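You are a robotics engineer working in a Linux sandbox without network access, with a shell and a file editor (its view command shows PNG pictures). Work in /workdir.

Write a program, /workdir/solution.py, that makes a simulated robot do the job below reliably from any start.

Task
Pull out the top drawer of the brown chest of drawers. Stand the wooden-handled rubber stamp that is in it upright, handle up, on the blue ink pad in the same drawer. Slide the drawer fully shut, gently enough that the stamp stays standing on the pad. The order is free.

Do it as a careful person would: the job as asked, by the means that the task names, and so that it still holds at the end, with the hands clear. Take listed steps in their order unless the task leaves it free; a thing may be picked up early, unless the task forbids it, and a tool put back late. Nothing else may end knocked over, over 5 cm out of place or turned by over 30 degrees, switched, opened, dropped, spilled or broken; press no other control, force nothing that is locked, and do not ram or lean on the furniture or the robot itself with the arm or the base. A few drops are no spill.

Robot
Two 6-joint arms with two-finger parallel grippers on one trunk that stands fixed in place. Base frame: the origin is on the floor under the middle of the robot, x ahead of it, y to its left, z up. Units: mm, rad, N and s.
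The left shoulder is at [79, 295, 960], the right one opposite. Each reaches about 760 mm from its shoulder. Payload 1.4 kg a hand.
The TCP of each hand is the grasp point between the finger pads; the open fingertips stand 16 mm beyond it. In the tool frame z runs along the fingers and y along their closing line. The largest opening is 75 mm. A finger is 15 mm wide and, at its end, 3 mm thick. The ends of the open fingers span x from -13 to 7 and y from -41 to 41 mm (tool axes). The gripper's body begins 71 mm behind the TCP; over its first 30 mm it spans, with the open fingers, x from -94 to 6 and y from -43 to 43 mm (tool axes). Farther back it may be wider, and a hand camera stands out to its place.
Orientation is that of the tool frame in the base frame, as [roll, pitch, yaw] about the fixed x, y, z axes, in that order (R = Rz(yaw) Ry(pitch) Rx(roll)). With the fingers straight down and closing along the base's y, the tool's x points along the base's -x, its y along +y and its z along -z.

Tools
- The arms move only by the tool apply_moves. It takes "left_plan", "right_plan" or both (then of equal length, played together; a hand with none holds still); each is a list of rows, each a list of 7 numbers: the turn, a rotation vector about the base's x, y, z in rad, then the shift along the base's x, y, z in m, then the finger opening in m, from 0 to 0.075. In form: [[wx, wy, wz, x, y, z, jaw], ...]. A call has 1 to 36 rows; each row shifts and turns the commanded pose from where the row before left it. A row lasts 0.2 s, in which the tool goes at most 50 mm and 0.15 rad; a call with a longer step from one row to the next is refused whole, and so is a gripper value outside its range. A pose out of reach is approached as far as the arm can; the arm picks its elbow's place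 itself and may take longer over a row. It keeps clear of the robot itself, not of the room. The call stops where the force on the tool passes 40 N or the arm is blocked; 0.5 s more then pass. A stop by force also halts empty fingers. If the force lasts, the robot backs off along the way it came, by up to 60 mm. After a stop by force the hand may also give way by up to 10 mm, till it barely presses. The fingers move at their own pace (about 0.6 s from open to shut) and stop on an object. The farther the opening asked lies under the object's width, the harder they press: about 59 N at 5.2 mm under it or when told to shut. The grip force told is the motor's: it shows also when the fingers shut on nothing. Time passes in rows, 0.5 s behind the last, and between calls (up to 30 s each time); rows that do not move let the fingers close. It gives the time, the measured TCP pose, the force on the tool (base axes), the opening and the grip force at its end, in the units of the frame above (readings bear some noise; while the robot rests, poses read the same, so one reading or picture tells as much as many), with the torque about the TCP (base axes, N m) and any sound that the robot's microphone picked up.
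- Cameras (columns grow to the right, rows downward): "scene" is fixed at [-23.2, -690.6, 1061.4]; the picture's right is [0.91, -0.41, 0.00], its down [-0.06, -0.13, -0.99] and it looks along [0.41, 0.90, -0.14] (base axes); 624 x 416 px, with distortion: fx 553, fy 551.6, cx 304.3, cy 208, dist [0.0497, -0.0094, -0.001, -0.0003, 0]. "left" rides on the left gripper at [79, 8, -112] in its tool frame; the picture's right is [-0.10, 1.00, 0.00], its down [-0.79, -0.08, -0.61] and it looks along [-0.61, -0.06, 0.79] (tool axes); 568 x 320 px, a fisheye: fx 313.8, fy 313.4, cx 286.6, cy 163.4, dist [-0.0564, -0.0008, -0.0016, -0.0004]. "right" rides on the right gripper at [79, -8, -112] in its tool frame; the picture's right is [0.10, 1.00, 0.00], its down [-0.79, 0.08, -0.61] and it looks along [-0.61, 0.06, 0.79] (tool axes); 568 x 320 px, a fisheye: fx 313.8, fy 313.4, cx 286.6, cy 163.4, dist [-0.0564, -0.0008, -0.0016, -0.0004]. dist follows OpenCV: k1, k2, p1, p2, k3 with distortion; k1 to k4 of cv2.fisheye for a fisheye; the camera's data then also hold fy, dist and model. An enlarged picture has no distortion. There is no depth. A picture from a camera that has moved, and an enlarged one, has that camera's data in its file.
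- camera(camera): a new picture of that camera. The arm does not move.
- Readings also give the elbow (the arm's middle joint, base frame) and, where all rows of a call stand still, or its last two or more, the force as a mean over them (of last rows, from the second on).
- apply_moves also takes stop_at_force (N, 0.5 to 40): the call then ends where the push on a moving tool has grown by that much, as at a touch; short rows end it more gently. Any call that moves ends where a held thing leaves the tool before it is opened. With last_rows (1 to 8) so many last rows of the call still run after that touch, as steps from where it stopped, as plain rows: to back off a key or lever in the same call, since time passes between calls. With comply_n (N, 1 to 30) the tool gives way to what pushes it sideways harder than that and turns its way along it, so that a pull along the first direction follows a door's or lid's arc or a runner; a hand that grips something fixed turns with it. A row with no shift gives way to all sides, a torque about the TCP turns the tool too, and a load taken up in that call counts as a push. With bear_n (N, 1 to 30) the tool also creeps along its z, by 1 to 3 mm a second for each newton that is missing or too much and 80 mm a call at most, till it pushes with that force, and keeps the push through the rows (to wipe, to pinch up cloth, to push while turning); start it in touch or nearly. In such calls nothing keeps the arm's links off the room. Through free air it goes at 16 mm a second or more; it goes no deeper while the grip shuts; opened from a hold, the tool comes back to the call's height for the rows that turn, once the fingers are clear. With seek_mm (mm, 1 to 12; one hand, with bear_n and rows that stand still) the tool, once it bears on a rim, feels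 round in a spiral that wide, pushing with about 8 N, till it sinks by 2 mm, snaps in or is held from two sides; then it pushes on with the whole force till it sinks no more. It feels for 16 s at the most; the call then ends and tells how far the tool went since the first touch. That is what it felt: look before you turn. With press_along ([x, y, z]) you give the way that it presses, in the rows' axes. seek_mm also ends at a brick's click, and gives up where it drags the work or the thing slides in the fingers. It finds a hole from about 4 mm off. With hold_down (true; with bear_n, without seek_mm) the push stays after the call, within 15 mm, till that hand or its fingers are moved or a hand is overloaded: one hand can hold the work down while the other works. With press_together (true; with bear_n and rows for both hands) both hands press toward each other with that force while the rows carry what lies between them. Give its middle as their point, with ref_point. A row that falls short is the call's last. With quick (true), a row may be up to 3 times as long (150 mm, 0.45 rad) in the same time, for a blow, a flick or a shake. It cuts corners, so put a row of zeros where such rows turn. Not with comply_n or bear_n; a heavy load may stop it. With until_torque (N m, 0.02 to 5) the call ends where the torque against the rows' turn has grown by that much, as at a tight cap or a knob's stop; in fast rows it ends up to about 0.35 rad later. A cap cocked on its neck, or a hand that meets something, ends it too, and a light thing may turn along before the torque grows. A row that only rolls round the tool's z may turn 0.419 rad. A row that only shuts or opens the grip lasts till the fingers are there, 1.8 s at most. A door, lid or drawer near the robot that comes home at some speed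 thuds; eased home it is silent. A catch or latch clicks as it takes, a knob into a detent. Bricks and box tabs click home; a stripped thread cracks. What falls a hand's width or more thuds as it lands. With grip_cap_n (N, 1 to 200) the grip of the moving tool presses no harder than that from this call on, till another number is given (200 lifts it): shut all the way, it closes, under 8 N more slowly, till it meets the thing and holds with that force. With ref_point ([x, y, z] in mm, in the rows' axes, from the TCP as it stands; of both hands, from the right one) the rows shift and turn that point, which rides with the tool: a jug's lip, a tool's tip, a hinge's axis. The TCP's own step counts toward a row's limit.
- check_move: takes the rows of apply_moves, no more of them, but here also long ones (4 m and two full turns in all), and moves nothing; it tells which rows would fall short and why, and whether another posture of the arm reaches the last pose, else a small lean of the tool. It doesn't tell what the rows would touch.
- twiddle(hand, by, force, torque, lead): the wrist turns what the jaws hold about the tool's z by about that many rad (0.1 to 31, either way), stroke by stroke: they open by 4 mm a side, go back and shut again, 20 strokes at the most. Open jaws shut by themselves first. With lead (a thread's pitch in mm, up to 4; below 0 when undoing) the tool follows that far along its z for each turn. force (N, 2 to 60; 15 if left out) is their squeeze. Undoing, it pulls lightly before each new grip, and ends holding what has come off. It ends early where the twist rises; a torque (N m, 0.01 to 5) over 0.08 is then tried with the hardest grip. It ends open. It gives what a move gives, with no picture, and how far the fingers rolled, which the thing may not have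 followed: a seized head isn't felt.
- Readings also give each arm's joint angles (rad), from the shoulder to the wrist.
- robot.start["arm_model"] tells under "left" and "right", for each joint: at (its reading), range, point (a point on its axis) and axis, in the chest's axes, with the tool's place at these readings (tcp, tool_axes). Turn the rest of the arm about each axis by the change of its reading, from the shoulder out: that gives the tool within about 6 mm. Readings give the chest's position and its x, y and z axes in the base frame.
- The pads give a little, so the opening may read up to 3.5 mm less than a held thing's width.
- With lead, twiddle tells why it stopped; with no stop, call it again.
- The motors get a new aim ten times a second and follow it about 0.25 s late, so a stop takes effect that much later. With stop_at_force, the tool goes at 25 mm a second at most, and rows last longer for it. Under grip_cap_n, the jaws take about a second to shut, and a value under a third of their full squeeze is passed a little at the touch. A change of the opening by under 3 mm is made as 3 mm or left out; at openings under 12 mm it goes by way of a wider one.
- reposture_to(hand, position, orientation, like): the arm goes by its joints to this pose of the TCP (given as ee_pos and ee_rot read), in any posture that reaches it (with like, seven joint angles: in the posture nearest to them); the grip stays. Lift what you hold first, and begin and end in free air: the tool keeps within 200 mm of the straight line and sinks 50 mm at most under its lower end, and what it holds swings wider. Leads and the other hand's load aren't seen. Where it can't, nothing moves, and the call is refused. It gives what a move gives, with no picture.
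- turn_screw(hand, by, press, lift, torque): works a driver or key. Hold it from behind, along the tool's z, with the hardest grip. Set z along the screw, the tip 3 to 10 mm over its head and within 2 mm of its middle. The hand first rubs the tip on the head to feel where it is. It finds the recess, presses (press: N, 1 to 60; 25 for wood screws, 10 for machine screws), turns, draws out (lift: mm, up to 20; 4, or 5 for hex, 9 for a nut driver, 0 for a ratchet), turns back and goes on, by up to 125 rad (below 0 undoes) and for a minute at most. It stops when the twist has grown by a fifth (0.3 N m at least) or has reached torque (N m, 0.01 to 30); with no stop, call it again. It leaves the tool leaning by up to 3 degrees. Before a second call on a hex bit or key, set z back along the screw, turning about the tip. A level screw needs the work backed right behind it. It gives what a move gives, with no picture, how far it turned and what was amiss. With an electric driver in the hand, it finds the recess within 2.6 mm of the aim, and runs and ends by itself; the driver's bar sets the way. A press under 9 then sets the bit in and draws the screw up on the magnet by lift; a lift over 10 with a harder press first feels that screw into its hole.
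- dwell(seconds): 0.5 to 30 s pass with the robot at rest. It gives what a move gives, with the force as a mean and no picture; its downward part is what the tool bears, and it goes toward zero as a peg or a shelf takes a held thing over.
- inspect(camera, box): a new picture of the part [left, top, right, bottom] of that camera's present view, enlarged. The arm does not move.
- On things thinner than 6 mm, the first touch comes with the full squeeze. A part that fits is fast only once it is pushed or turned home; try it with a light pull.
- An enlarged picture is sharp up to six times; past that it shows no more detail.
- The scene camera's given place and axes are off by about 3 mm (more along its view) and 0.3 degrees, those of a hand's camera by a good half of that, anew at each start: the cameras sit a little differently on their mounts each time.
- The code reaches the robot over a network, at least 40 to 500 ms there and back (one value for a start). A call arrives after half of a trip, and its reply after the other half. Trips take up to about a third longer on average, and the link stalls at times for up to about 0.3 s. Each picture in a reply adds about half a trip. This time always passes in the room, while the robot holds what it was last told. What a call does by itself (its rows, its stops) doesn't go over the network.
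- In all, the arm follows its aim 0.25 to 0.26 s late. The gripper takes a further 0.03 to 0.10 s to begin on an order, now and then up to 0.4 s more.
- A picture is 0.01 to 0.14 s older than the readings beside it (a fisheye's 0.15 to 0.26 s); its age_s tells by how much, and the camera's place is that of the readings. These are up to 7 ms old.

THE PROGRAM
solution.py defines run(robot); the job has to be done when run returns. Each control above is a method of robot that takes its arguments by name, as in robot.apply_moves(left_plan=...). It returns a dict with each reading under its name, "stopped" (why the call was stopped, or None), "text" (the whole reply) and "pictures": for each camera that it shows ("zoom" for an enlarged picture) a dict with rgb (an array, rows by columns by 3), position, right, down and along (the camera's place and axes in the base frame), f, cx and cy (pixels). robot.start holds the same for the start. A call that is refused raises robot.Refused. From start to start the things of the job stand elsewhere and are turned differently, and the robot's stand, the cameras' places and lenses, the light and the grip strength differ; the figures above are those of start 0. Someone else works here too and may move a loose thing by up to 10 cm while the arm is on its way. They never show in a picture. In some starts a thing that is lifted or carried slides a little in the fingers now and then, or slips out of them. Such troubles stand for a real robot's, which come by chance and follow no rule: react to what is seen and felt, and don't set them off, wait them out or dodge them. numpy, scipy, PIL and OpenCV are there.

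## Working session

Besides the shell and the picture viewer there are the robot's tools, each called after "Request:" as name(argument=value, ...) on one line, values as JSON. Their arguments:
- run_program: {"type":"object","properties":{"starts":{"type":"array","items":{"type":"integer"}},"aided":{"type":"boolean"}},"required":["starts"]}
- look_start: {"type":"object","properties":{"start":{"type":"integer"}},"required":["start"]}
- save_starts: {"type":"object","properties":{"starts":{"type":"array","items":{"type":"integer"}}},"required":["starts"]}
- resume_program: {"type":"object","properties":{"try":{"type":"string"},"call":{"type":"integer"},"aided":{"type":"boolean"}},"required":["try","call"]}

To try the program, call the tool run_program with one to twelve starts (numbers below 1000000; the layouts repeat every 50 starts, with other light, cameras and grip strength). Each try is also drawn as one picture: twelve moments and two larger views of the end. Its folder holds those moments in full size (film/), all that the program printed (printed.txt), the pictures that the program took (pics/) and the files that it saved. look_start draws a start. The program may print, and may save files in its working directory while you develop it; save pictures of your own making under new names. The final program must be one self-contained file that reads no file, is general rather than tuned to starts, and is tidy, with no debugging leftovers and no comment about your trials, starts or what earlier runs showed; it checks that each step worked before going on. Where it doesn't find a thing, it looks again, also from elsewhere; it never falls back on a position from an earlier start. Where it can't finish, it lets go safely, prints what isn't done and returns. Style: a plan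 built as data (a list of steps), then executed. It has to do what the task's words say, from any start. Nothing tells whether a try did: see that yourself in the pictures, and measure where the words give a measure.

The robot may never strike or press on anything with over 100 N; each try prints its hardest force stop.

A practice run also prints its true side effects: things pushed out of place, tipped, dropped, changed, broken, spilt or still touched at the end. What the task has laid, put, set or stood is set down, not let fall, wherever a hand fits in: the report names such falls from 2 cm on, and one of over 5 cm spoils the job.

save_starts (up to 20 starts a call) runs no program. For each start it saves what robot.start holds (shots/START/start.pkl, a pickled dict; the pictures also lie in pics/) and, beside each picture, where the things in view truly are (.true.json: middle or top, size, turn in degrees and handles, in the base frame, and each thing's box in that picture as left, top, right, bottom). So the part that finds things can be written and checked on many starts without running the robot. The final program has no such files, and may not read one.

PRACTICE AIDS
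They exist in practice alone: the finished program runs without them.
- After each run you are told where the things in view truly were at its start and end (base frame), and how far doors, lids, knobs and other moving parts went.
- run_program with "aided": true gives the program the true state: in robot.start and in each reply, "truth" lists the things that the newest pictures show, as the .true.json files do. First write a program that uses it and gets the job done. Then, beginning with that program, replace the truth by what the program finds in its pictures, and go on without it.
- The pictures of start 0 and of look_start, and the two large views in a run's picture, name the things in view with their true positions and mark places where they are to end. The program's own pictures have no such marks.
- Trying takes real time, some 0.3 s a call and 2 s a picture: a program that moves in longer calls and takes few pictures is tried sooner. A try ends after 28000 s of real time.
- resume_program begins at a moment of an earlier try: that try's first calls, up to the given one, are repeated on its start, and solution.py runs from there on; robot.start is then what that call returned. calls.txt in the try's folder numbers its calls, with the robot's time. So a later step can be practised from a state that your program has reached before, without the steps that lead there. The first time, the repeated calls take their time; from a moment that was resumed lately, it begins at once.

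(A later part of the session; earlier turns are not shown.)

```bash
cd /workdir/dev; cat p2_view.py p2a_chest.py
```

```text
# ---------------------------------------------------------------- pictures

# Corners of a finger (y counts from its inner face) and of the gripper's body, in the tool frame.
FINGER_CORNERS = np.array([[(x, y, z) for x in xs for y in (0, thick)] for xs, thick, z in
                           [((7, -8), 3, 16), ((7, -42), 12, -20), ((8, -100), 26, -55),
                            ((8, -100), 26, -70)]], float)
BODY_CORNERS = np.array(list(product((8, -98), (-50, 50), (-62, -101))), float)


class View:
    """A picture and the camera that took it."""

    def __init__(self, picture):
        self.rgb = picture["rgb"]
        self.place = np.array(picture["position"], float)
        self.axes = rotmat(rotvec(np.transpose([picture[k] for k in ("right", "down", "along")])))
        self.focal = np.array([picture["f"], picture.get("fy", picture["f"])])
        self.centre = np.array([picture["cx"], picture["cy"]])
        self.fisheye = picture.get("model") == "fisheye"
        self.distortion = np.array(picture.get("dist", np.zeros(5)), float)

    def pixels(self, points):
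        """Where points of the base frame lie in the picture."""
        local = (points - self.place) @ self.axes
        off_axis = norm(local[..., :2]) + 1e-9
        angle = np.minimum(np.arctan2(off_axis, local[..., 2]), 1.4)
        if self.fisheye:
            radius = angle * np.polyval([*self.distortion[3::-1], 1], angle ** 2)
        else:
            radius = np.tan(np.minimum(angle, 0.9))
            radius = radius * np.polyval([*self.distortion[1::-1], 1], radius ** 2)
        return local[..., :2] * (radius / off_axis)[..., None] * self.focal + self.centre

    def rays(self, pixels):
        """Unit directions, in the base frame, of these pixels."""
        undistort = cv2.fisheye.undistortPoints if self.fisheye else cv2.undistortPoints
        flat = (np.reshape(pixels, (-1, 1, 2)) - self.centre) / self.focal
        flat = undistort(flat, np.eye(3), self.distortion).reshape(np.shape(pixels))
        return unit(np.concatenate([flat, np.ones_like(flat[..., :1])], -1)) @ self.axes.T

    def at_height(self, pixels, z):
        rays = self.rays(pixels)
        return self.place + rays * (z - self.place[2]) / rays[..., 2:]

    def lookup(self, image, points):
        """The image's values at points of the base frame; zero outside the picture."""
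        column, row = np.moveaxis(np.rint(self.pixels(points)).astype(int), -1, 0)
        height, width = image.shape
        inside = (column >= 0) & (column < width) & (row >= 0) & (row < height)
        return image[row.clip(0, height - 1), column.clip(0, width - 1)] * inside


class HandView(View):
    """A hand camera's picture; `free` marks the pixels that the gripper leaves uncovered."""

    def __init__(self, picture, tcp, rot, jaw):
        super().__init__(picture)
        self.tcp, self.rot = tcp, rot
        parts = [np.vstack(pair) + [0, jaw / 2, 0] for pair in zip(FINGER_CORNERS, FINGER_CORNERS[1:])]
        covered = np.zeros(self.rgb.shape[:2], np.uint8)
        for corners in parts + [part * [1, -1, 1] for part in parts] + [BODY_CORNERS]:
            edges = np.vstack([np.linspace(a, b, 6) for a, b in combinations(corners, 2)])
            outline = cv2.convexHull(np.rint(self.pixels(tcp + edges @ rot.T)).astype(np.int32))
            cv2.fillConvexPoly(covered, outline, 1)
        self.free = cv2.dilate(covered, np.ones((7, 7), np.uint8)) == 0

    @property
    def mount(self):
        return (self.place - self.tcp) @ self.rot

    def would_show(self, tcps, rots, points):
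        """Which of the points this camera would have in sight from other tool poses."""
        in_tool = (points - tcps[:, None]) @ rots
        return self.lookup(self.free, self.tcp + in_tool @ self.rot.T)


def free_range(eyes, rays, boxes):
    """How far each ray goes from its eye before it meets a box."""
    ranges = np.full(rays.shape[:-1], 1e4)
    for box in np.array(boxes, float):
        low, high = (box[::2] - eyes) / (rays + 1e-9), (box[1::2] - eyes) / (rays + 1e-9)
        entry = np.minimum(low, high).max(-1).clip(0)
        ranges = np.where(entry < np.maximum(low, high).min(-1), np.minimum(ranges, entry), ranges)
    return ranges


def grow(mask, by):
    """The mask, wider by so many pixels all round (narrower below zero)."""
    disc = cv2.getStructuringElement(cv2.MORPH_ELLIPSE, (2 * abs(by) + 1,) * 2)
    return (cv2.dilate if by > 0 else cv2.erode)(mask.astype(np.uint8), disc) > 0




# ---------------------------------------------------------------- finding the chest by its knobs

ALL_KNOBS = np.array([(0, v, z) for z in KNOB_ROWS for v in (KNOB_V, -KNOB_V)])


def knob_spots(view, radii=3.5 * 1.3 ** np.arange(7)):
    """Column, row and radius of the pale round spots that lie on reddish wood, clearest first."""
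    red, green, blue = cv2.split(np.log(view.rgb.astype(np.float32) + 6))
    peaks = []
    for radius in radii:
        shifts = np.rint(1.7 * radius * turn(2, np.arange(12) * np.pi / 6)[:, :2, 0]).astype(int)
        disc = grow(np.pad([[1]], round(radius)), round(radius)).astype(np.float32)

        def around(image, rank):
            soft = cv2.GaussianBlur(image, (0, 0), 0.3 * radius)
            return np.sort([np.roll(soft, shift, (0, 1)) for shift in shifts], 0)[rank]

        wood = around(red - green, 2)
        pale = wood - cv2.filter2D(red - green, -1, disc / disc.sum())
        bright = cv2.filter2D(blue, -1, disc / disc.sum()) - around(blue, 8)
        score = (pale + 0.25 * bright) * ((wood > 0.1) & (pale > 0.04) & (bright > 0.1))
        for row, column in np.argwhere((score > 0.12) & (score == cv2.dilate(score, np.ones((5, 5))))):
            peaks.append((score[row, column] * radius ** 0.25, column, row, radius))
    spots = np.empty((0, 3))
    for _, *spot in sorted(peaks, reverse=True):
        if (norm(spots[:, :2] - spot[:2]) > 1.5 * (spots[:, 2] + spot[2])).all():
            spots = np.vstack([spots, spot])
    return spots[:20]


class KnobView:
    """The spots in a picture that may be knobs, and how far its camera's pose can be trusted."""

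    def __init__(self, view):
        spots = np.vstack([knob_spots(view), (0, 0, 1)])
        self.place, self.rays = view.place, view.rays(spots[:, :2])
        self.distances = KNOB_SIZE / 2 * view.focal[0] / spots[:, 2]
        self.doubt = np.repeat((0.04, 8) if view.fisheye else (0.005, 3), 3)

    def guesses(self):
        """The chests that pairs of spots would belong to."""
        reaches = (np.array(KNOB_ROWS)[:, None] - self.place[2]) / self.rays[:, 2]
        fitting = (reaches > 0.5 * self.distances) & (reaches < 1.6 * self.distances)
        for left, right in permutations((self.place + reaches[..., None] * self.rays)[fitting], 2):
            x, y, _ = left - right
            if abs(np.hypot(x, y) - 2 * KNOB_V) < 50 and y > 100:
                yield Chest(*(left + right)[:2] / 2, np.arctan2(-x, y))

    def pairs(self, chest):
        """Which knobs and spots go together, once the camera's axes are turned a little to suit."""
        lines = chest.to_base(ALL_KNOBS) - self.place
        wanted, ratios = unit(lines), norm(lines)[:, None] / self.distances
        turns = np.cross(self.rays, wanted[:, None]).reshape(-1, 3)
        turns = np.vstack([np.zeros(3), turns[norm(turns) < 3 * self.doubt[0] + 0.03]])
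        turned = self.rays + np.cross(turns[:, None], self.rays)
        gaps = norm(turned[:, None] - wanted[:, None]) + ((ratios < 0.5) | (ratios > 1.6))
        merits = (1 - gaps.min(-1) / 0.05).clip(0).sum(-1) - (norm(turns) / 0.12) ** 2
        gaps = gaps[merits.argmax()]
        knobs = np.flatnonzero(gaps.min(-1) < 0.05)
        return merits.max(), knobs, gaps.argmin(-1)[knobs]

    def errors(self, chest, slip, knobs, spots):
        """Misses of the paired knobs, if the camera's pose is off by `slip` times the doubt."""
        spin, shift = np.split(slip * self.doubt, 2)
        wanted = unit(chest.to_base(ALL_KNOBS[knobs]) - self.place - shift)
        return (self.rays[spots] @ rotmat(spin).T - wanted) / 0.004


def fit_chest(views, chest):
    """Adjust a guess to all views. Gives the chest and how many knobs bear it out."""
    def errors(x):
        misses = [view.errors(Chest(*x[:3]), slip, *pair[1:])
                  for view, slip, pair in zip(views, x[3:].reshape(-1, 6), pairs)]
        misses = np.vstack(misses)
        return np.r_[(misses / np.sqrt(1 + norm(misses)[:, None] ** 2 / 8)).ravel(), x[3:]]

    for _ in range(2):
        pairs = [view.pairs(chest) for view in views]
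        slips = np.zeros(6 * len(views))
        for slip, view, (_, knobs, spots) in zip(slips.reshape(-1, 6), views, pairs):
            turns = np.cross(view.rays[spots], unit(chest.to_base(ALL_KNOBS[knobs]) - view.place))
            slip[:3] = turns.sum(0) / max(len(turns), 1) / view.doubt[0] * (view.doubt[0] > 0.01)
        fit = least_squares(errors, np.r_[chest.x, chest.y, chest.yaw, slips],
                            x_scale=np.r_[10, 10, 0.03, np.ones_like(slips)], max_nfev=30)
        chest = Chest(*fit.x[:3])
    return chest, sum(len(pair[1]) for pair in pairs) - fit.cost / 4


def find_chest(views):
    guesses = [chest for view in views for chest in view.guesses()]
    guesses.sort(key=lambda chest: -sum(view.pairs(chest)[0] for view in views))
    return max((fit_chest(views, chest) for chest in guesses[:8]), key=lambda fit: fit[1], default=(None, 0))
```

```bash
cd /workdir/dev; cat p2b_things.py dbg1.py lib.py data.py; cat t13.py lay.py; cat layouts.json
```

```text
# ---------------------------------------------------------------- finding the things in the drawer

HEAD_Z, HEAD_SIZE = 66.0, 29.0
PAD_HEIGHT, FELT_SIZE = 13.5, np.array([102.0, 64.0])
INSIDE = [(INNER_U, depth, -INNER_V, INNER_V, FLOOR_Z, top) for depth, top in ((300, 885), (500, 850))]


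@dataclass(frozen=True)
class Pose:
    """The middle of the stamp's head or of the pad's felt, and its axes (x along the long side)."""
    place: np.ndarray
    rot: np.ndarray

    @property
    def yaw(self):
        return np.arctan2(self.rot[1, 0], self.rot[0, 0])

    def carry(self, points):
        return self.place + np.asarray(points) @ self.rot.T

    def own(self, points):
        return (points - self.place) @ self.rot


@dataclass(frozen=True)
class Fit:
    """A fitted pose, how well its outline matches, the share in sight, and how odd the pose is."""
    pose: Pose
    match: float
    shown: float
    oddity: float
    cost: float

    @property
    def quality(self):
        return self.match * min(self.shown / 0.6, 1) - self.oddity / 40


def slab(length, width, *heights):
    return np.array(list(product((-length / 2, 0, length / 2), (-width / 2, 0, width / 2), heights)))


def lathed(*profile):
    ring = turn(2, np.arange(16) * np.pi / 8)[..., 0]
    return np.vstack([radius * ring + height * UP for height, radius in profile])


class Thing:
    """Convex parts of one colour, `vague` parts that may show others, and the ways it can rest.

    A rest is an orientation and the height that the thing's origin then has.
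    """

    def __init__(self, name, plain, vague, origin, rests):
        self.name, self.rests = name, rests
        self.points = np.vstack([*vague, *plain]) - origin * UP
        self.cuts = np.cumsum([len(part) for part in (*vague, *plain)])[:-1]
        self.values = [1] * len(vague) + [2] * len(plain)

    def draw(self, pixels, size):
        """The silhouette for these pixels of its points: 2 on plain parts, 1 on vague ones."""
        mask = np.zeros(size, np.uint8)
        for part, value in zip(np.split(np.rint(16 * pixels).astype(np.int32), self.cuts), self.values):
            cv2.fillConvexPoly(mask, cv2.convexHull(part), value, shift=4)
        return mask

    def at_rest(self, pose, lift=0.0):
        """The nearest pose in which it rests on the drawer's floor, or `lift` above that."""
        rest, height = max(self.rests, key=lambda rest: pose.rot[2] @ rest[0][2])
        righting = rotmat(np.cross(pose.rot @ rest[2], UP))
        return Pose(np.r_[pose.place[:2], height + lift], righting @ pose.rot)


STAMP = Thing("stamp", [slab(62, 30, 18), lathed((18, 9), (29, 6.5)), lathed((29, 6.5), (47, 7.7)),
                        lathed((47, 7.7), (61, 15), (73, 13.8), (78, 4.5))],
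              [slab(62, 30, 4, 18)], HEAD_Z,
              [(np.eye(3), FLOOR_Z + HEAD_Z), (turn(0, np.pi / 2), FLOOR_Z + 15), (turn(1, -1.9), FLOOR_Z + 15)])
PAD = Thing("ink pad", [slab(*FELT_SIZE, 0)], [], 0, [(np.eye(3), FLOOR_Z + PAD_HEIGHT)])


def total(image, mask):
    return cv2.mean(image, mask)[0] * cv2.countNonZero(mask)


def lenient(errors):
    """Errors that count less and less beyond two standard deviations."""
    return 2 * np.sqrt(np.log1p(np.square(errors) / 4))


def shadow_tint(tint, darkness, lining):
    """The tint of the drawer's white lining, which grows with the depth of the shadow on it."""
    tints, depths = tint[lining], darkness[lining]
    curve = np.minimum(0.2 * darkness, 0.14)
    for depth in np.arange(0.1, 1.5, 0.1):
        alike = np.sort(tints[abs(depths - depth) < 0.08])
        if len(alike) > 2000:
            curve = np.maximum(curve, alike[-2000] * (darkness / depth).clip(None, 1))
    return curve.clip(0).astype(np.float32)


class Sight:
    """What a hand camera shows of the open drawer: maps from -1 (no) over 0 (hidden) to 1 (yes)."""

    def __init__(self, view, chest, stamp=None):
        self.view, self.chest = view, chest
        height, width = view.free.shape
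        grid = np.stack(np.meshgrid(np.arange(1.5, width, 4), np.arange(1.5, height, 4)), -1)
        eye, rays = chest.from_base(view.place), view.rays(grid) @ chest.axes
        ranges = free_range(eye, rays, chest.obstacles())
        inside = box_gaps(eye + rays * ranges[..., None], chest.drawn_out(INSIDE)) < 1
        inside, near = cv2.resize(inside.astype(np.uint8), (width, height)), np.zeros_like(view.free)
        if stamp:
            clear = cv2.resize(ranges, (width, height)) > norm(stamp.place - view.place) - 10
            near = grow(self.outline(STAMP, stamp), 25) & grow(clear, -10)
        self.sure = (grow(inside, -10) | near) & view.free
        self.maybe = (grow(inside, 20) | near) & view.free
        lining = self.sure & ~near
        if lining.sum() < 2000:
            lining, self.sure, self.maybe = view.free, np.zeros_like(near), np.zeros_like(near)

        soft = cv2.GaussianBlur(view.rgb.astype(np.float32), (0, 0), 1)
        logs = np.log(soft + 8)
        lit = lining & (logs[..., 1] > np.percentile(logs[lining, 1], 90) - 0.1)
        red, green, blue = cv2.split(logs - np.median(logs[lit], axis=0))
        warm = red - 0.6 * green - 0.4 * blue
        self.yellow = 2 * green - red - blue > 0.28
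        self.dim = cv2.morphologyEx(green, cv2.MORPH_CLOSE, np.ones((71, 71))) - green > 0.8
        felt = self.known(blue - red, 0.17, 0.4)
        wood = self.known(warm - shadow_tint(warm, -green, lining), 0.055, 0.35)
        wood[grow(self.yellow, 2) | ((wood < 0) & (felt < 0) & (green < -1.5))] = 0
        self.maps = {STAMP: wood, PAD: felt}
        slope = norm(np.dstack([cv2.Sobel(soft, -1, *order) for order in ((1, 0), (0, 1))])) / 8
        ridge = slope / np.maximum(cv2.dilate(slope, np.ones((5, 5))), 2.5 + 0.02 * soft[..., 1])
        self.edges = (ridge ** 2 - 0.3) * self.maybe

    def known(self, value, least, share):
        """Where the value passes both `least` and a share of its nearby peak."""
        limit = np.maximum(least, share * cv2.dilate(cv2.blur(value, (3, 3)), np.ones((7, 7))))
        score = (2 * (value / limit - 1)).clip(-1, 1)
        return np.where(self.sure, score, score.clip(0) * self.maybe).astype(np.float32)

    def outline(self, thing, pose):
        return thing.draw(self.view.pixels(pose.carry(thing.points)), self.view.free.shape) > 0

    def hide_behind(self, stamp):
        """Take no notice of the felt where the stamp covers it."""
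        lower = replace(stamp, place=stamp.carry(-4 * UP))
        self.maps[PAD][grow(self.outline(STAMP, stamp) | self.outline(STAMP, lower), 3)] = 0

    def patches(self, mask):
        """Pixels of the mask's patches that have about the size of a thing, largest first."""
        count, labels = cv2.connectedComponents(grow(mask & self.sure, 2).astype(np.uint8))
        found = []
        for label in range(1, count):
            pixels = np.argwhere((labels == label) & mask)[:, ::-1].astype(float)
            span = self.view.at_height(pixels.mean(0), FLOOR_Z + 25) - self.view.place
            area = len(pixels) * min(norm(span), 800) ** 2 / self.view.focal.prod()
            if len(pixels) > 25 and 250 < area < 12000:
                found.append((area, pixels))
        return [pixels for _, pixels in sorted(found, key=lambda patch: -patch[0])]

    def centred(self, thing, rot, height, pixels):
        """A pose near this height that puts the thing's silhouette over the pixels."""
        view, reaches = self.view, np.arange(100, 800, 4.0)
        pose = Pose(view.place + 250 * view.rays(pixels.mean(0)), rot)
        for _ in range(3):
            own = np.argwhere(self.outline(thing, pose) & self.sure)[:, ::-1]
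            if not len(own):
                break
            ray = view.rays(view.pixels(pose.place) + pixels.mean(0) - own.mean(0))
            by_size = norm(pose.place - view.place) * np.sqrt(0.8 * len(own) / len(pixels))
            misfit = np.hypot((view.place[2] + reaches * ray[2] - height) / 8, np.log(reaches / by_size) / 0.2)
            pose = Pose(view.place + reaches[misfit.argmin()] * ray, rot)
        return pose

    def shifted(self, thing, pose, reach):
        """The pose, moved across the line of sight by up to `reach` mm to cover the most of its map."""
        view, distance = self.view, norm(pose.place - self.view.place)
        by = int(reach * view.focal[0] / distance)
        gains = np.pad(np.maximum(self.maps[thing], 0.35 * self.maps[thing]), by)
        cover = cv2.matchTemplate(gains, self.outline(thing, pose).astype(np.float32), cv2.TM_CCORR)
        shift = np.subtract(cv2.minMaxLoc(cover)[3], by)
        return replace(pose, place=view.place + distance * view.rays(view.pixels(pose.place) + shift))

    def fit(self, thing, start, prior, tries=600):
        """Fit a thing's silhouette to its map and to the edges; `prior` gives a pose's errors."""
        view = self.view
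        pixels = view.pixels(start.carry(thing.points))
        extent = max(np.ptp(pixels, axis=0).max(), 10)
        side, zoom = int(1.6 * extent) + 20, 200 / extent
        corner = np.rint((pixels.min(0) + pixels.max(0) - side) / 2)
        crop = np.c_[zoom * np.eye(2), zoom * (0.5 - corner) - 0.5]
        window, edges = (cv2.warpAffine(image, crop, (int(side * zoom),) * 2)
                         for image in (self.maps[thing], self.edges))
        gains, losses = window.clip(0) / (120 * zoom), window.clip(None, 0) / (340 * zoom)
        line = start.place - view.place
        across = unit(np.cross(line, view.axes[:, 1]))
        steps = np.array([across * norm(line), np.cross(line, across), 3 * line]) / 60

        def pose_for(x):
            return Pose(start.place + x[:3] @ steps, rotmat(x[3:] * [0.05, 0.05, 0.2]) @ start.rot)

        def draw(pose):
            pixels = view.pixels(pose.carry(thing.points))
            return thing.draw((pixels - corner + 0.5) * zoom - 0.5, window.shape)

        def cost(x, sharpness):
            pose = pose_for(x)
            mask = draw(pose)
            rim = (cv2.erode(mask, None) == 0) * mask
            return (np.square(prior(pose)).sum() / 2 - total(gains, mask) - total(losses, mask >> 1)
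                    - sharpness * total(edges, rim))

        x = np.zeros(6)
        for size, sharpness in ((1, 0), (0.8, 0.04), (-0.4, 0.04)):
            options = dict(initial_simplex=x + size * np.eye(7, 6, -1), maxfev=tries // 3, xatol=0.03, fatol=0.02)
            result = minimize(cost, x, (sharpness,), "Nelder-Mead", options=options)
            x = result.x
        pose = pose_for(x)
        mask = draw(pose)
        hits, misses = (window[mask > 0] > 0).sum(), (window[mask > 1] < 0).sum()
        strays = (window[grow(mask, 25) & (mask == 0)] > 0).sum()
        shown = np.count_nonzero(window[mask > 0]) / max(np.count_nonzero(mask), 1)
        return Fit(pose, hits / (hits + misses + strays + 1), shown, np.square(prior(pose)).sum() / 2, result.fun)

    def level(self, resting):
        """The prior for a thing that rests as high and as level as in this pose."""
        def errors(pose):
            doubt = np.hypot(4, 0.04 * norm((pose.place - self.view.tcp)[:2]))
            return np.r_[(pose.place - resting.place)[2] / doubt, (pose.rot[2] - resting.rot[2]) / 0.045]
        return errors

    def search(self, thing):
        """The best fit anywhere in the drawer, if there is a fair one."""
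        fits = []
        for rank, (rest, height) in enumerate(thing.rests):
            prior = self.level(Pose(height * UP, rest))
            for pixels in self.patches(self.maps[thing] > 0)[:3]:
                starts = [self.centred(thing, turn(2, yaw) @ rest, height, pixels)
                          for yaw in np.arange(8 if rank else 4) * np.pi / 4]
                rough = min((self.fit(thing, start, prior, 150) for start in starts), key=lambda fit: fit.cost)
                fit = self.fit(thing, rough.pose, prior)
                u, v, _ = self.chest.from_base(fit.pose.place)
                if INNER_U - 15 < u + self.chest.out < 520 and abs(v) < INNER_V + 20:
                    fits.append(replace(fit, oddity=fit.oddity + 3 * bool(rank)))
            if any(fit.quality > 0.8 for fit in fits):
                break
        return max((fit for fit in fits if fit.quality > 0.25), key=lambda fit: fit.quality, default=None)

    def everything(self):
        """The fits for those of the stamp and the pad that are in sight."""
        stamp = self.search(STAMP)
        if stamp and stamp.quality > 0.5:
            self.hide_behind(stamp.pose)
        return {thing: fit for thing, fit in ((STAMP, stamp), (PAD, self.search(PAD))) if fit}

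    def follow(self, thing, guess, reach):
        """The fit for a thing that should rest within `reach` mm of the guess."""
        level = self.level(guess)

        def errors(pose):
            return np.r_[level(pose), lenient((pose.place - guess.place)[:2] / (reach / 3)),
                         lenient(rotvec(pose.rot @ guess.rot.T)[2] / 0.08)]

        return min((self.fit(thing, start, errors) for start in (guess, self.shifted(thing, guess, reach))),
                   key=lambda fit: fit.cost)

    def in_hand(self, guess):
        """The fit for the stamp in the fingers, where it may have slid or swung from the guess."""
        tool = self.view.rot

        def errors(pose):
            return lenient(np.r_[(pose.place - guess.place) @ tool / [4, 1.5, 4],
                                 rotvec(pose.rot @ guess.rot.T) @ tool / [0.07, 0.14, 0.1]])

        starts = [replace(guess, rot=rotmat(swing * tool[:, 1]) @ guess.rot) for swing in (0, -0.3, 0.3)]
        return min((self.fit(STAMP, start, errors) for start in starts), key=lambda fit: fit.cost)

    def tape_measure(self):
        """Where the black and yellow tape measure stands, if it is in sight."""
        for pixels in self.patches((self.dim | self.yellow) & ~grow(self.maps[STAMP] > 0, 2)):
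            if self.yellow[tuple(pixels.astype(int).T[::-1])].sum() > 6:
                return self.view.at_height(pixels.mean(0), FLOOR_Z + 36)
        return None


import builtins, pickle, time, traceback, inspect
np.set_printoptions(precision=1, suppress=True, linewidth=170)
_out = open('out.txt', 'w')
def print(*a, **k):
    builtins.print(*a, file=_out, flush=True)
    if str(a[0]).startswith(('Could', 'Not', 'The', 'Trace', 'RESULT')): builtins.print(*a)
LOG = []
_call = Job.call
def call(self, name, **kw):
    r = _call(self, name, **kw)
    tag = '/'.join(f.function for f in inspect.stack()[1:6])
    LOG.append((tag, r, dict(hand=[h for h in SHOULDERS if h + '_plan' in kw], chest=self.chest and (self.chest.x, self.chest.y, self.chest.yaw, self.chest.out),
        stamp=self.stamp and (self.stamp.place, self.stamp.rot), pad=self.pad and (self.pad.place, self.pad.rot), tape=self.tape, held=self.held and (self.held.grasp.place, self.held.grasp.rot))))
    if name == 'apply_moves':
        a = [a for a in self.arms if a.hand + '_plan' in kw][0]
        g = linkage(a.hand, a.goal)
        print(f"  {len(LOG)} t={r['clock']:.0f} {a.hand[0]} {'/'.join(tag.split('/')[1:4])} n={len(kw[a.hand + '_plan'])} at", a.pose[0], 'off', a.pose[0] - g[0], 'F', a.read('force'), 'w', a.read('grip_width'), r['stopped'] or '', [(k, r[k]) for k in r if 'reach' in k or 'sound' in k or 'hear' in k] or '')
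    else:
        print(f"  {len(LOG)} {name} {tag}", [(t['name'][:8], t.get('now', t['centre']), t.get('tilt', '')) for t in r.get('truth', []) if t['name'] in ('top chest drawer', 'size stamp', 'ink pad')] or '')
    return r
Job.call = call
def _traced(step):
    def action(job):
        print('STEP', step.what); step.action(job); c = job.chest
        print('STATE', np.round([c.x, c.y, np.degrees(c.yaw), c.out], 1), *[(c.from_base(p.place), round(np.degrees(p.yaw))) for p in (job.stamp, job.pad) if p], job.tape is not None and c.from_base(job.tape))
    return replace(step, action=action)
PLAN = [_traced(s) for s in PLAN]
_run = run
def run(robot):
    try:
        _run(robot)
    except Exception:
        print(traceback.format_exc())
    finally:
        pickle.dump(LOG, open('log.pkl', 'wb'))
import pickle,sys,glob,json,time
src=''.join(open('/workdir/dev/'+f).read() for f in ('p1_core.py','p2_view.py','p2a_chest.py','p2b_things.py'))
exec(src)
from PIL import Image
np.set_printoptions(precision=2,suppress=True,linewidth=170)
def pose(r,h): return np.array(r[h+'_ee_pos']),Rotation.from_euler('xyz',r[h+'_ee_rot']).as_matrix()
from lib import *
def load(pattern):
    out=[]
    for f in sorted(glob.glob(f'/workdir/runs/{pattern}/log.pkl')):
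        L=pickle.load(open(f,'rb'))
        for i,e in enumerate(L):
            tag,r=e[:2]
            if 'left_ee_pos' in r: m=r
            for h,p in r.get('pictures',{}).items():
                if h in SHOULDERS and len(e)>2 and e[2]['chest'] and tag.startswith('look') and 'drawer' not in tag:
                    tr={t['name']:t for t in r.get('truth',[])}
                    out.append(dict(id=f.split('/')[-2].replace('start','')+f':{i+1}',view=HandView(p,*pose(m,h),m[h+'_grip_width']),chest=Chest(*e[2]['chest']),truth=tr,jaw=m[h+'_grip_width'],hand=h,tag=tag,e=e[2]))
    return out
def sheet(ims,nc,name='m',labels=None,flip=True,scale=1):
    h,w=ims[0].shape[:2]; h,w=int(h*scale),int(w*scale); W=np.zeros((h*((len(ims)+nc-1)//nc),w*nc,3),np.uint8)
    for j,im in enumerate(ims):
        if im.ndim==2: im=np.dstack([im]*3)
        im=cv2.resize(np.ascontiguousarray(im[::-1,::-1] if flip else im),(w,h),interpolation=cv2.INTER_AREA if scale<1 else cv2.INTER_LINEAR)
        if labels: cv2.putText(im,labels[j],(3,12),0,0.42,(255,0,0),1)
        W[(j//nc)*h:(j//nc+1)*h,(j%nc)*w:(j%nc+1)*w]=im
    Image.fromarray(W).save(f'/workdir/pics/{name}.png')
import pickle,time,sys
exec(open('/workdir/solution.py').read().replace("open('out.txt', 'w')","sys.stdout"))
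LAY={0:((585,0,0),(103,-146,-48),(212,28,-155)),1:((635,-50,0),(89,137,-162),(257,216,136)),2:((635,0,0),(136,10,-175),(188,178,-28)),3:((585,-50,0),(251,99,52),(257,230,-11)),4:((590,-590,-45),(175,18,-73),(344,187,-175)),5:((591,-96,-45),(353,-80,-80),(276,117,143)),6:((585,-100,0),(148,-183,84),(131,168,13)),7:((585,0,0),(107,-55,102),(200,169,-70)),8:((535,-50,0),(166,14,-133),(229,163,68)),9:((635,0,0),(161,68,115),(170,249,163)),10:((585,-100,0),(261,-91,-105),(122,30,-174)),11:((585,-50,0),(168,57,105),(204,196,-19)),12:((635,0,0),(121,80,169),(151,212,1)),13:((535,-100,0),(206,-39,158),(253,190,75)),14:((535,0,0),(233,-170,-54),(204,62,154)),16:((535,0,0),(113,82,42),(234,200,-92)),18:((590,-95,-45),(266,-83,154),(303,103,43))}
class R: pass
for i,(c,s,p) in LAY.items():
    r=R(); r.start=pickle.load(open(f'/workdir/shots/{i}/start.pkl','rb'))
    job=Job(r); ch=Chest(c[0],c[1],np.radians(c[2])); job.chest=ch=replace(ch,out=ch.free_travel()-8)
    job.stamp=Pose(ch.to_base([s[0]-ch.out,s[1],835]),turn(2,np.radians(s[2]+c[2])))
    Rp=turn(2,np.radians(p[2]+c[2])); job.pad=Pose(ch.to_base([p[0]-ch.out,p[1],FELT_Z])+Rp@[0,-36,0],Rp)
    t=time.time(); print(i,ch.from_base(job.stamp.place),ch.from_base(job.pad.place))
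    try: job.best_move()
    except Trouble as e: print('   ',e)
print(time.time()-t)
import pickle,glob,re,numpy as np,json
out={}
for f in sorted(glob.glob('/workdir/runs/*/log.pkl')):
    st=int(re.search(r'start(\d+)',f).group(1))%50
    if int(f.split('/')[-2][:3])>12: continue
    L=pickle.load(open(f,'rb')); O=None; now=None; rec=out.setdefault(st,{})
    for tag,r in L:
        T={t['name']:t for t in r.get('truth',[])}
        if 'top chest drawer' in T:
            D=T['top chest drawer']; H=np.array(D['handles']); v=H[0]-H[1]; v/=np.linalg.norm(v); u=np.array([v[1],-v[0],0]); yaw=np.degrees(np.arctan2(u[1],u[0]))
            O=H.mean(0); now=D['now']; rec['chest']=[*(O+now*u)[:2].round().tolist(),round(yaw)]
        if tag=='view':
          for n in('size stamp','ink pad','tape measure'):
            if n in T:
                d=np.array(T[n]['centre'])-O; rec[n]=[round(d@u),round(d@v),round((T[n]['yaw']-yaw+180)%360-180),T[n]['tilt']]
for k in sorted(out): print(k,out[k])
json.dump(out,open('/workdir/dev/layouts.json','w'))
{"0": {"chest": [585.0, 0.0, 0], "size stamp": [103, -146, -48, 0], "ink pad": [212, 28, -155, 0], "tape measure": [143, -281, -70, 1]}, "4": {"chest": [590.0, -590.0, -45], "size stamp": [175, 18, -73, 0], "ink pad": [344, 187, -175, 0], "tape measure": [267, -250, -70, 1]}, "8": {"chest": [535.0, -50.0, 0], "size stamp": [166, 14, -133, 0], "ink pad": [229, 163, 68, 0], "tape measure": [143, -108, -70, 1]}, "3": {"chest": [585.0, -50.0, 0]}, "13": {"chest": [534.0, -100.0, 0], "size stamp": [206, -39, 158, 0], "tape measure": [268, -250, -70, 1], "ink pad": [253, 190, 75, 0]}, "5": {"chest": [591.0, -96.0, -45]}, "1": {"chest": [635.0, -50.0, 0], "size stamp": [89, 137, -162, 0], "ink pad": [257, 216, 136, 0], "tape measure": [144, -90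, -70, 1]}, "10": {"chest": [585.0, -100.0, 0], "size stamp": [261, -91, -105, 0], "ink pad": [122, 30, -174, 0], "tape measure": [184, -250, -70, 1]}, "11": {"chest": [585.0, -50.0, 0], "size stamp": [168, 57, 105, 0], "ink pad": [204, 196, -19, 0], "tape measure": [144, -99, -70, 1]}, "12": {"chest": [635.0, 0.0, 0]}, "14": {"chest": [535.0, 0.0, 0], "size stamp": [233, -170, -54, 0], "ink pad": [204, 62, 154, 0], "tape measure": [315, -250, -70, 1]}, "15": {"chest": [635.0, -51.0, 0]}, "16": {"chest": [535.0, 0.0, 0], "size stamp": [113, 82, 42, 0], "ink pad": [234, 200, -92, 0], "tape measure": [143, -137, -70, 1]}, "18": {"chest": [590.0, -95.0, -45], "size stamp": [266, -83, 154, 0], "ink pad": [303, 103, 43, 0], "tape measure": [177, -250, -70, 1]}, "2": {"chest": [635.0, 0.0, 0]}, "6": {"chest": [585.0, -100.0, 0], "size stamp": [148, -183, 84, 0], "ink pad": [131, 168, 13, 0], "tape measure": [143, -303, -70, 1]}, "7": {"chest": [585.0, 0.0, 0], "size stamp": [107, -55, 102, 0], "ink pad": [200, 169, -70, 0], "tape measure": [194, -250, -70, 1]}, "9": {"chest": [635.0, 0.0, 0]}}
```

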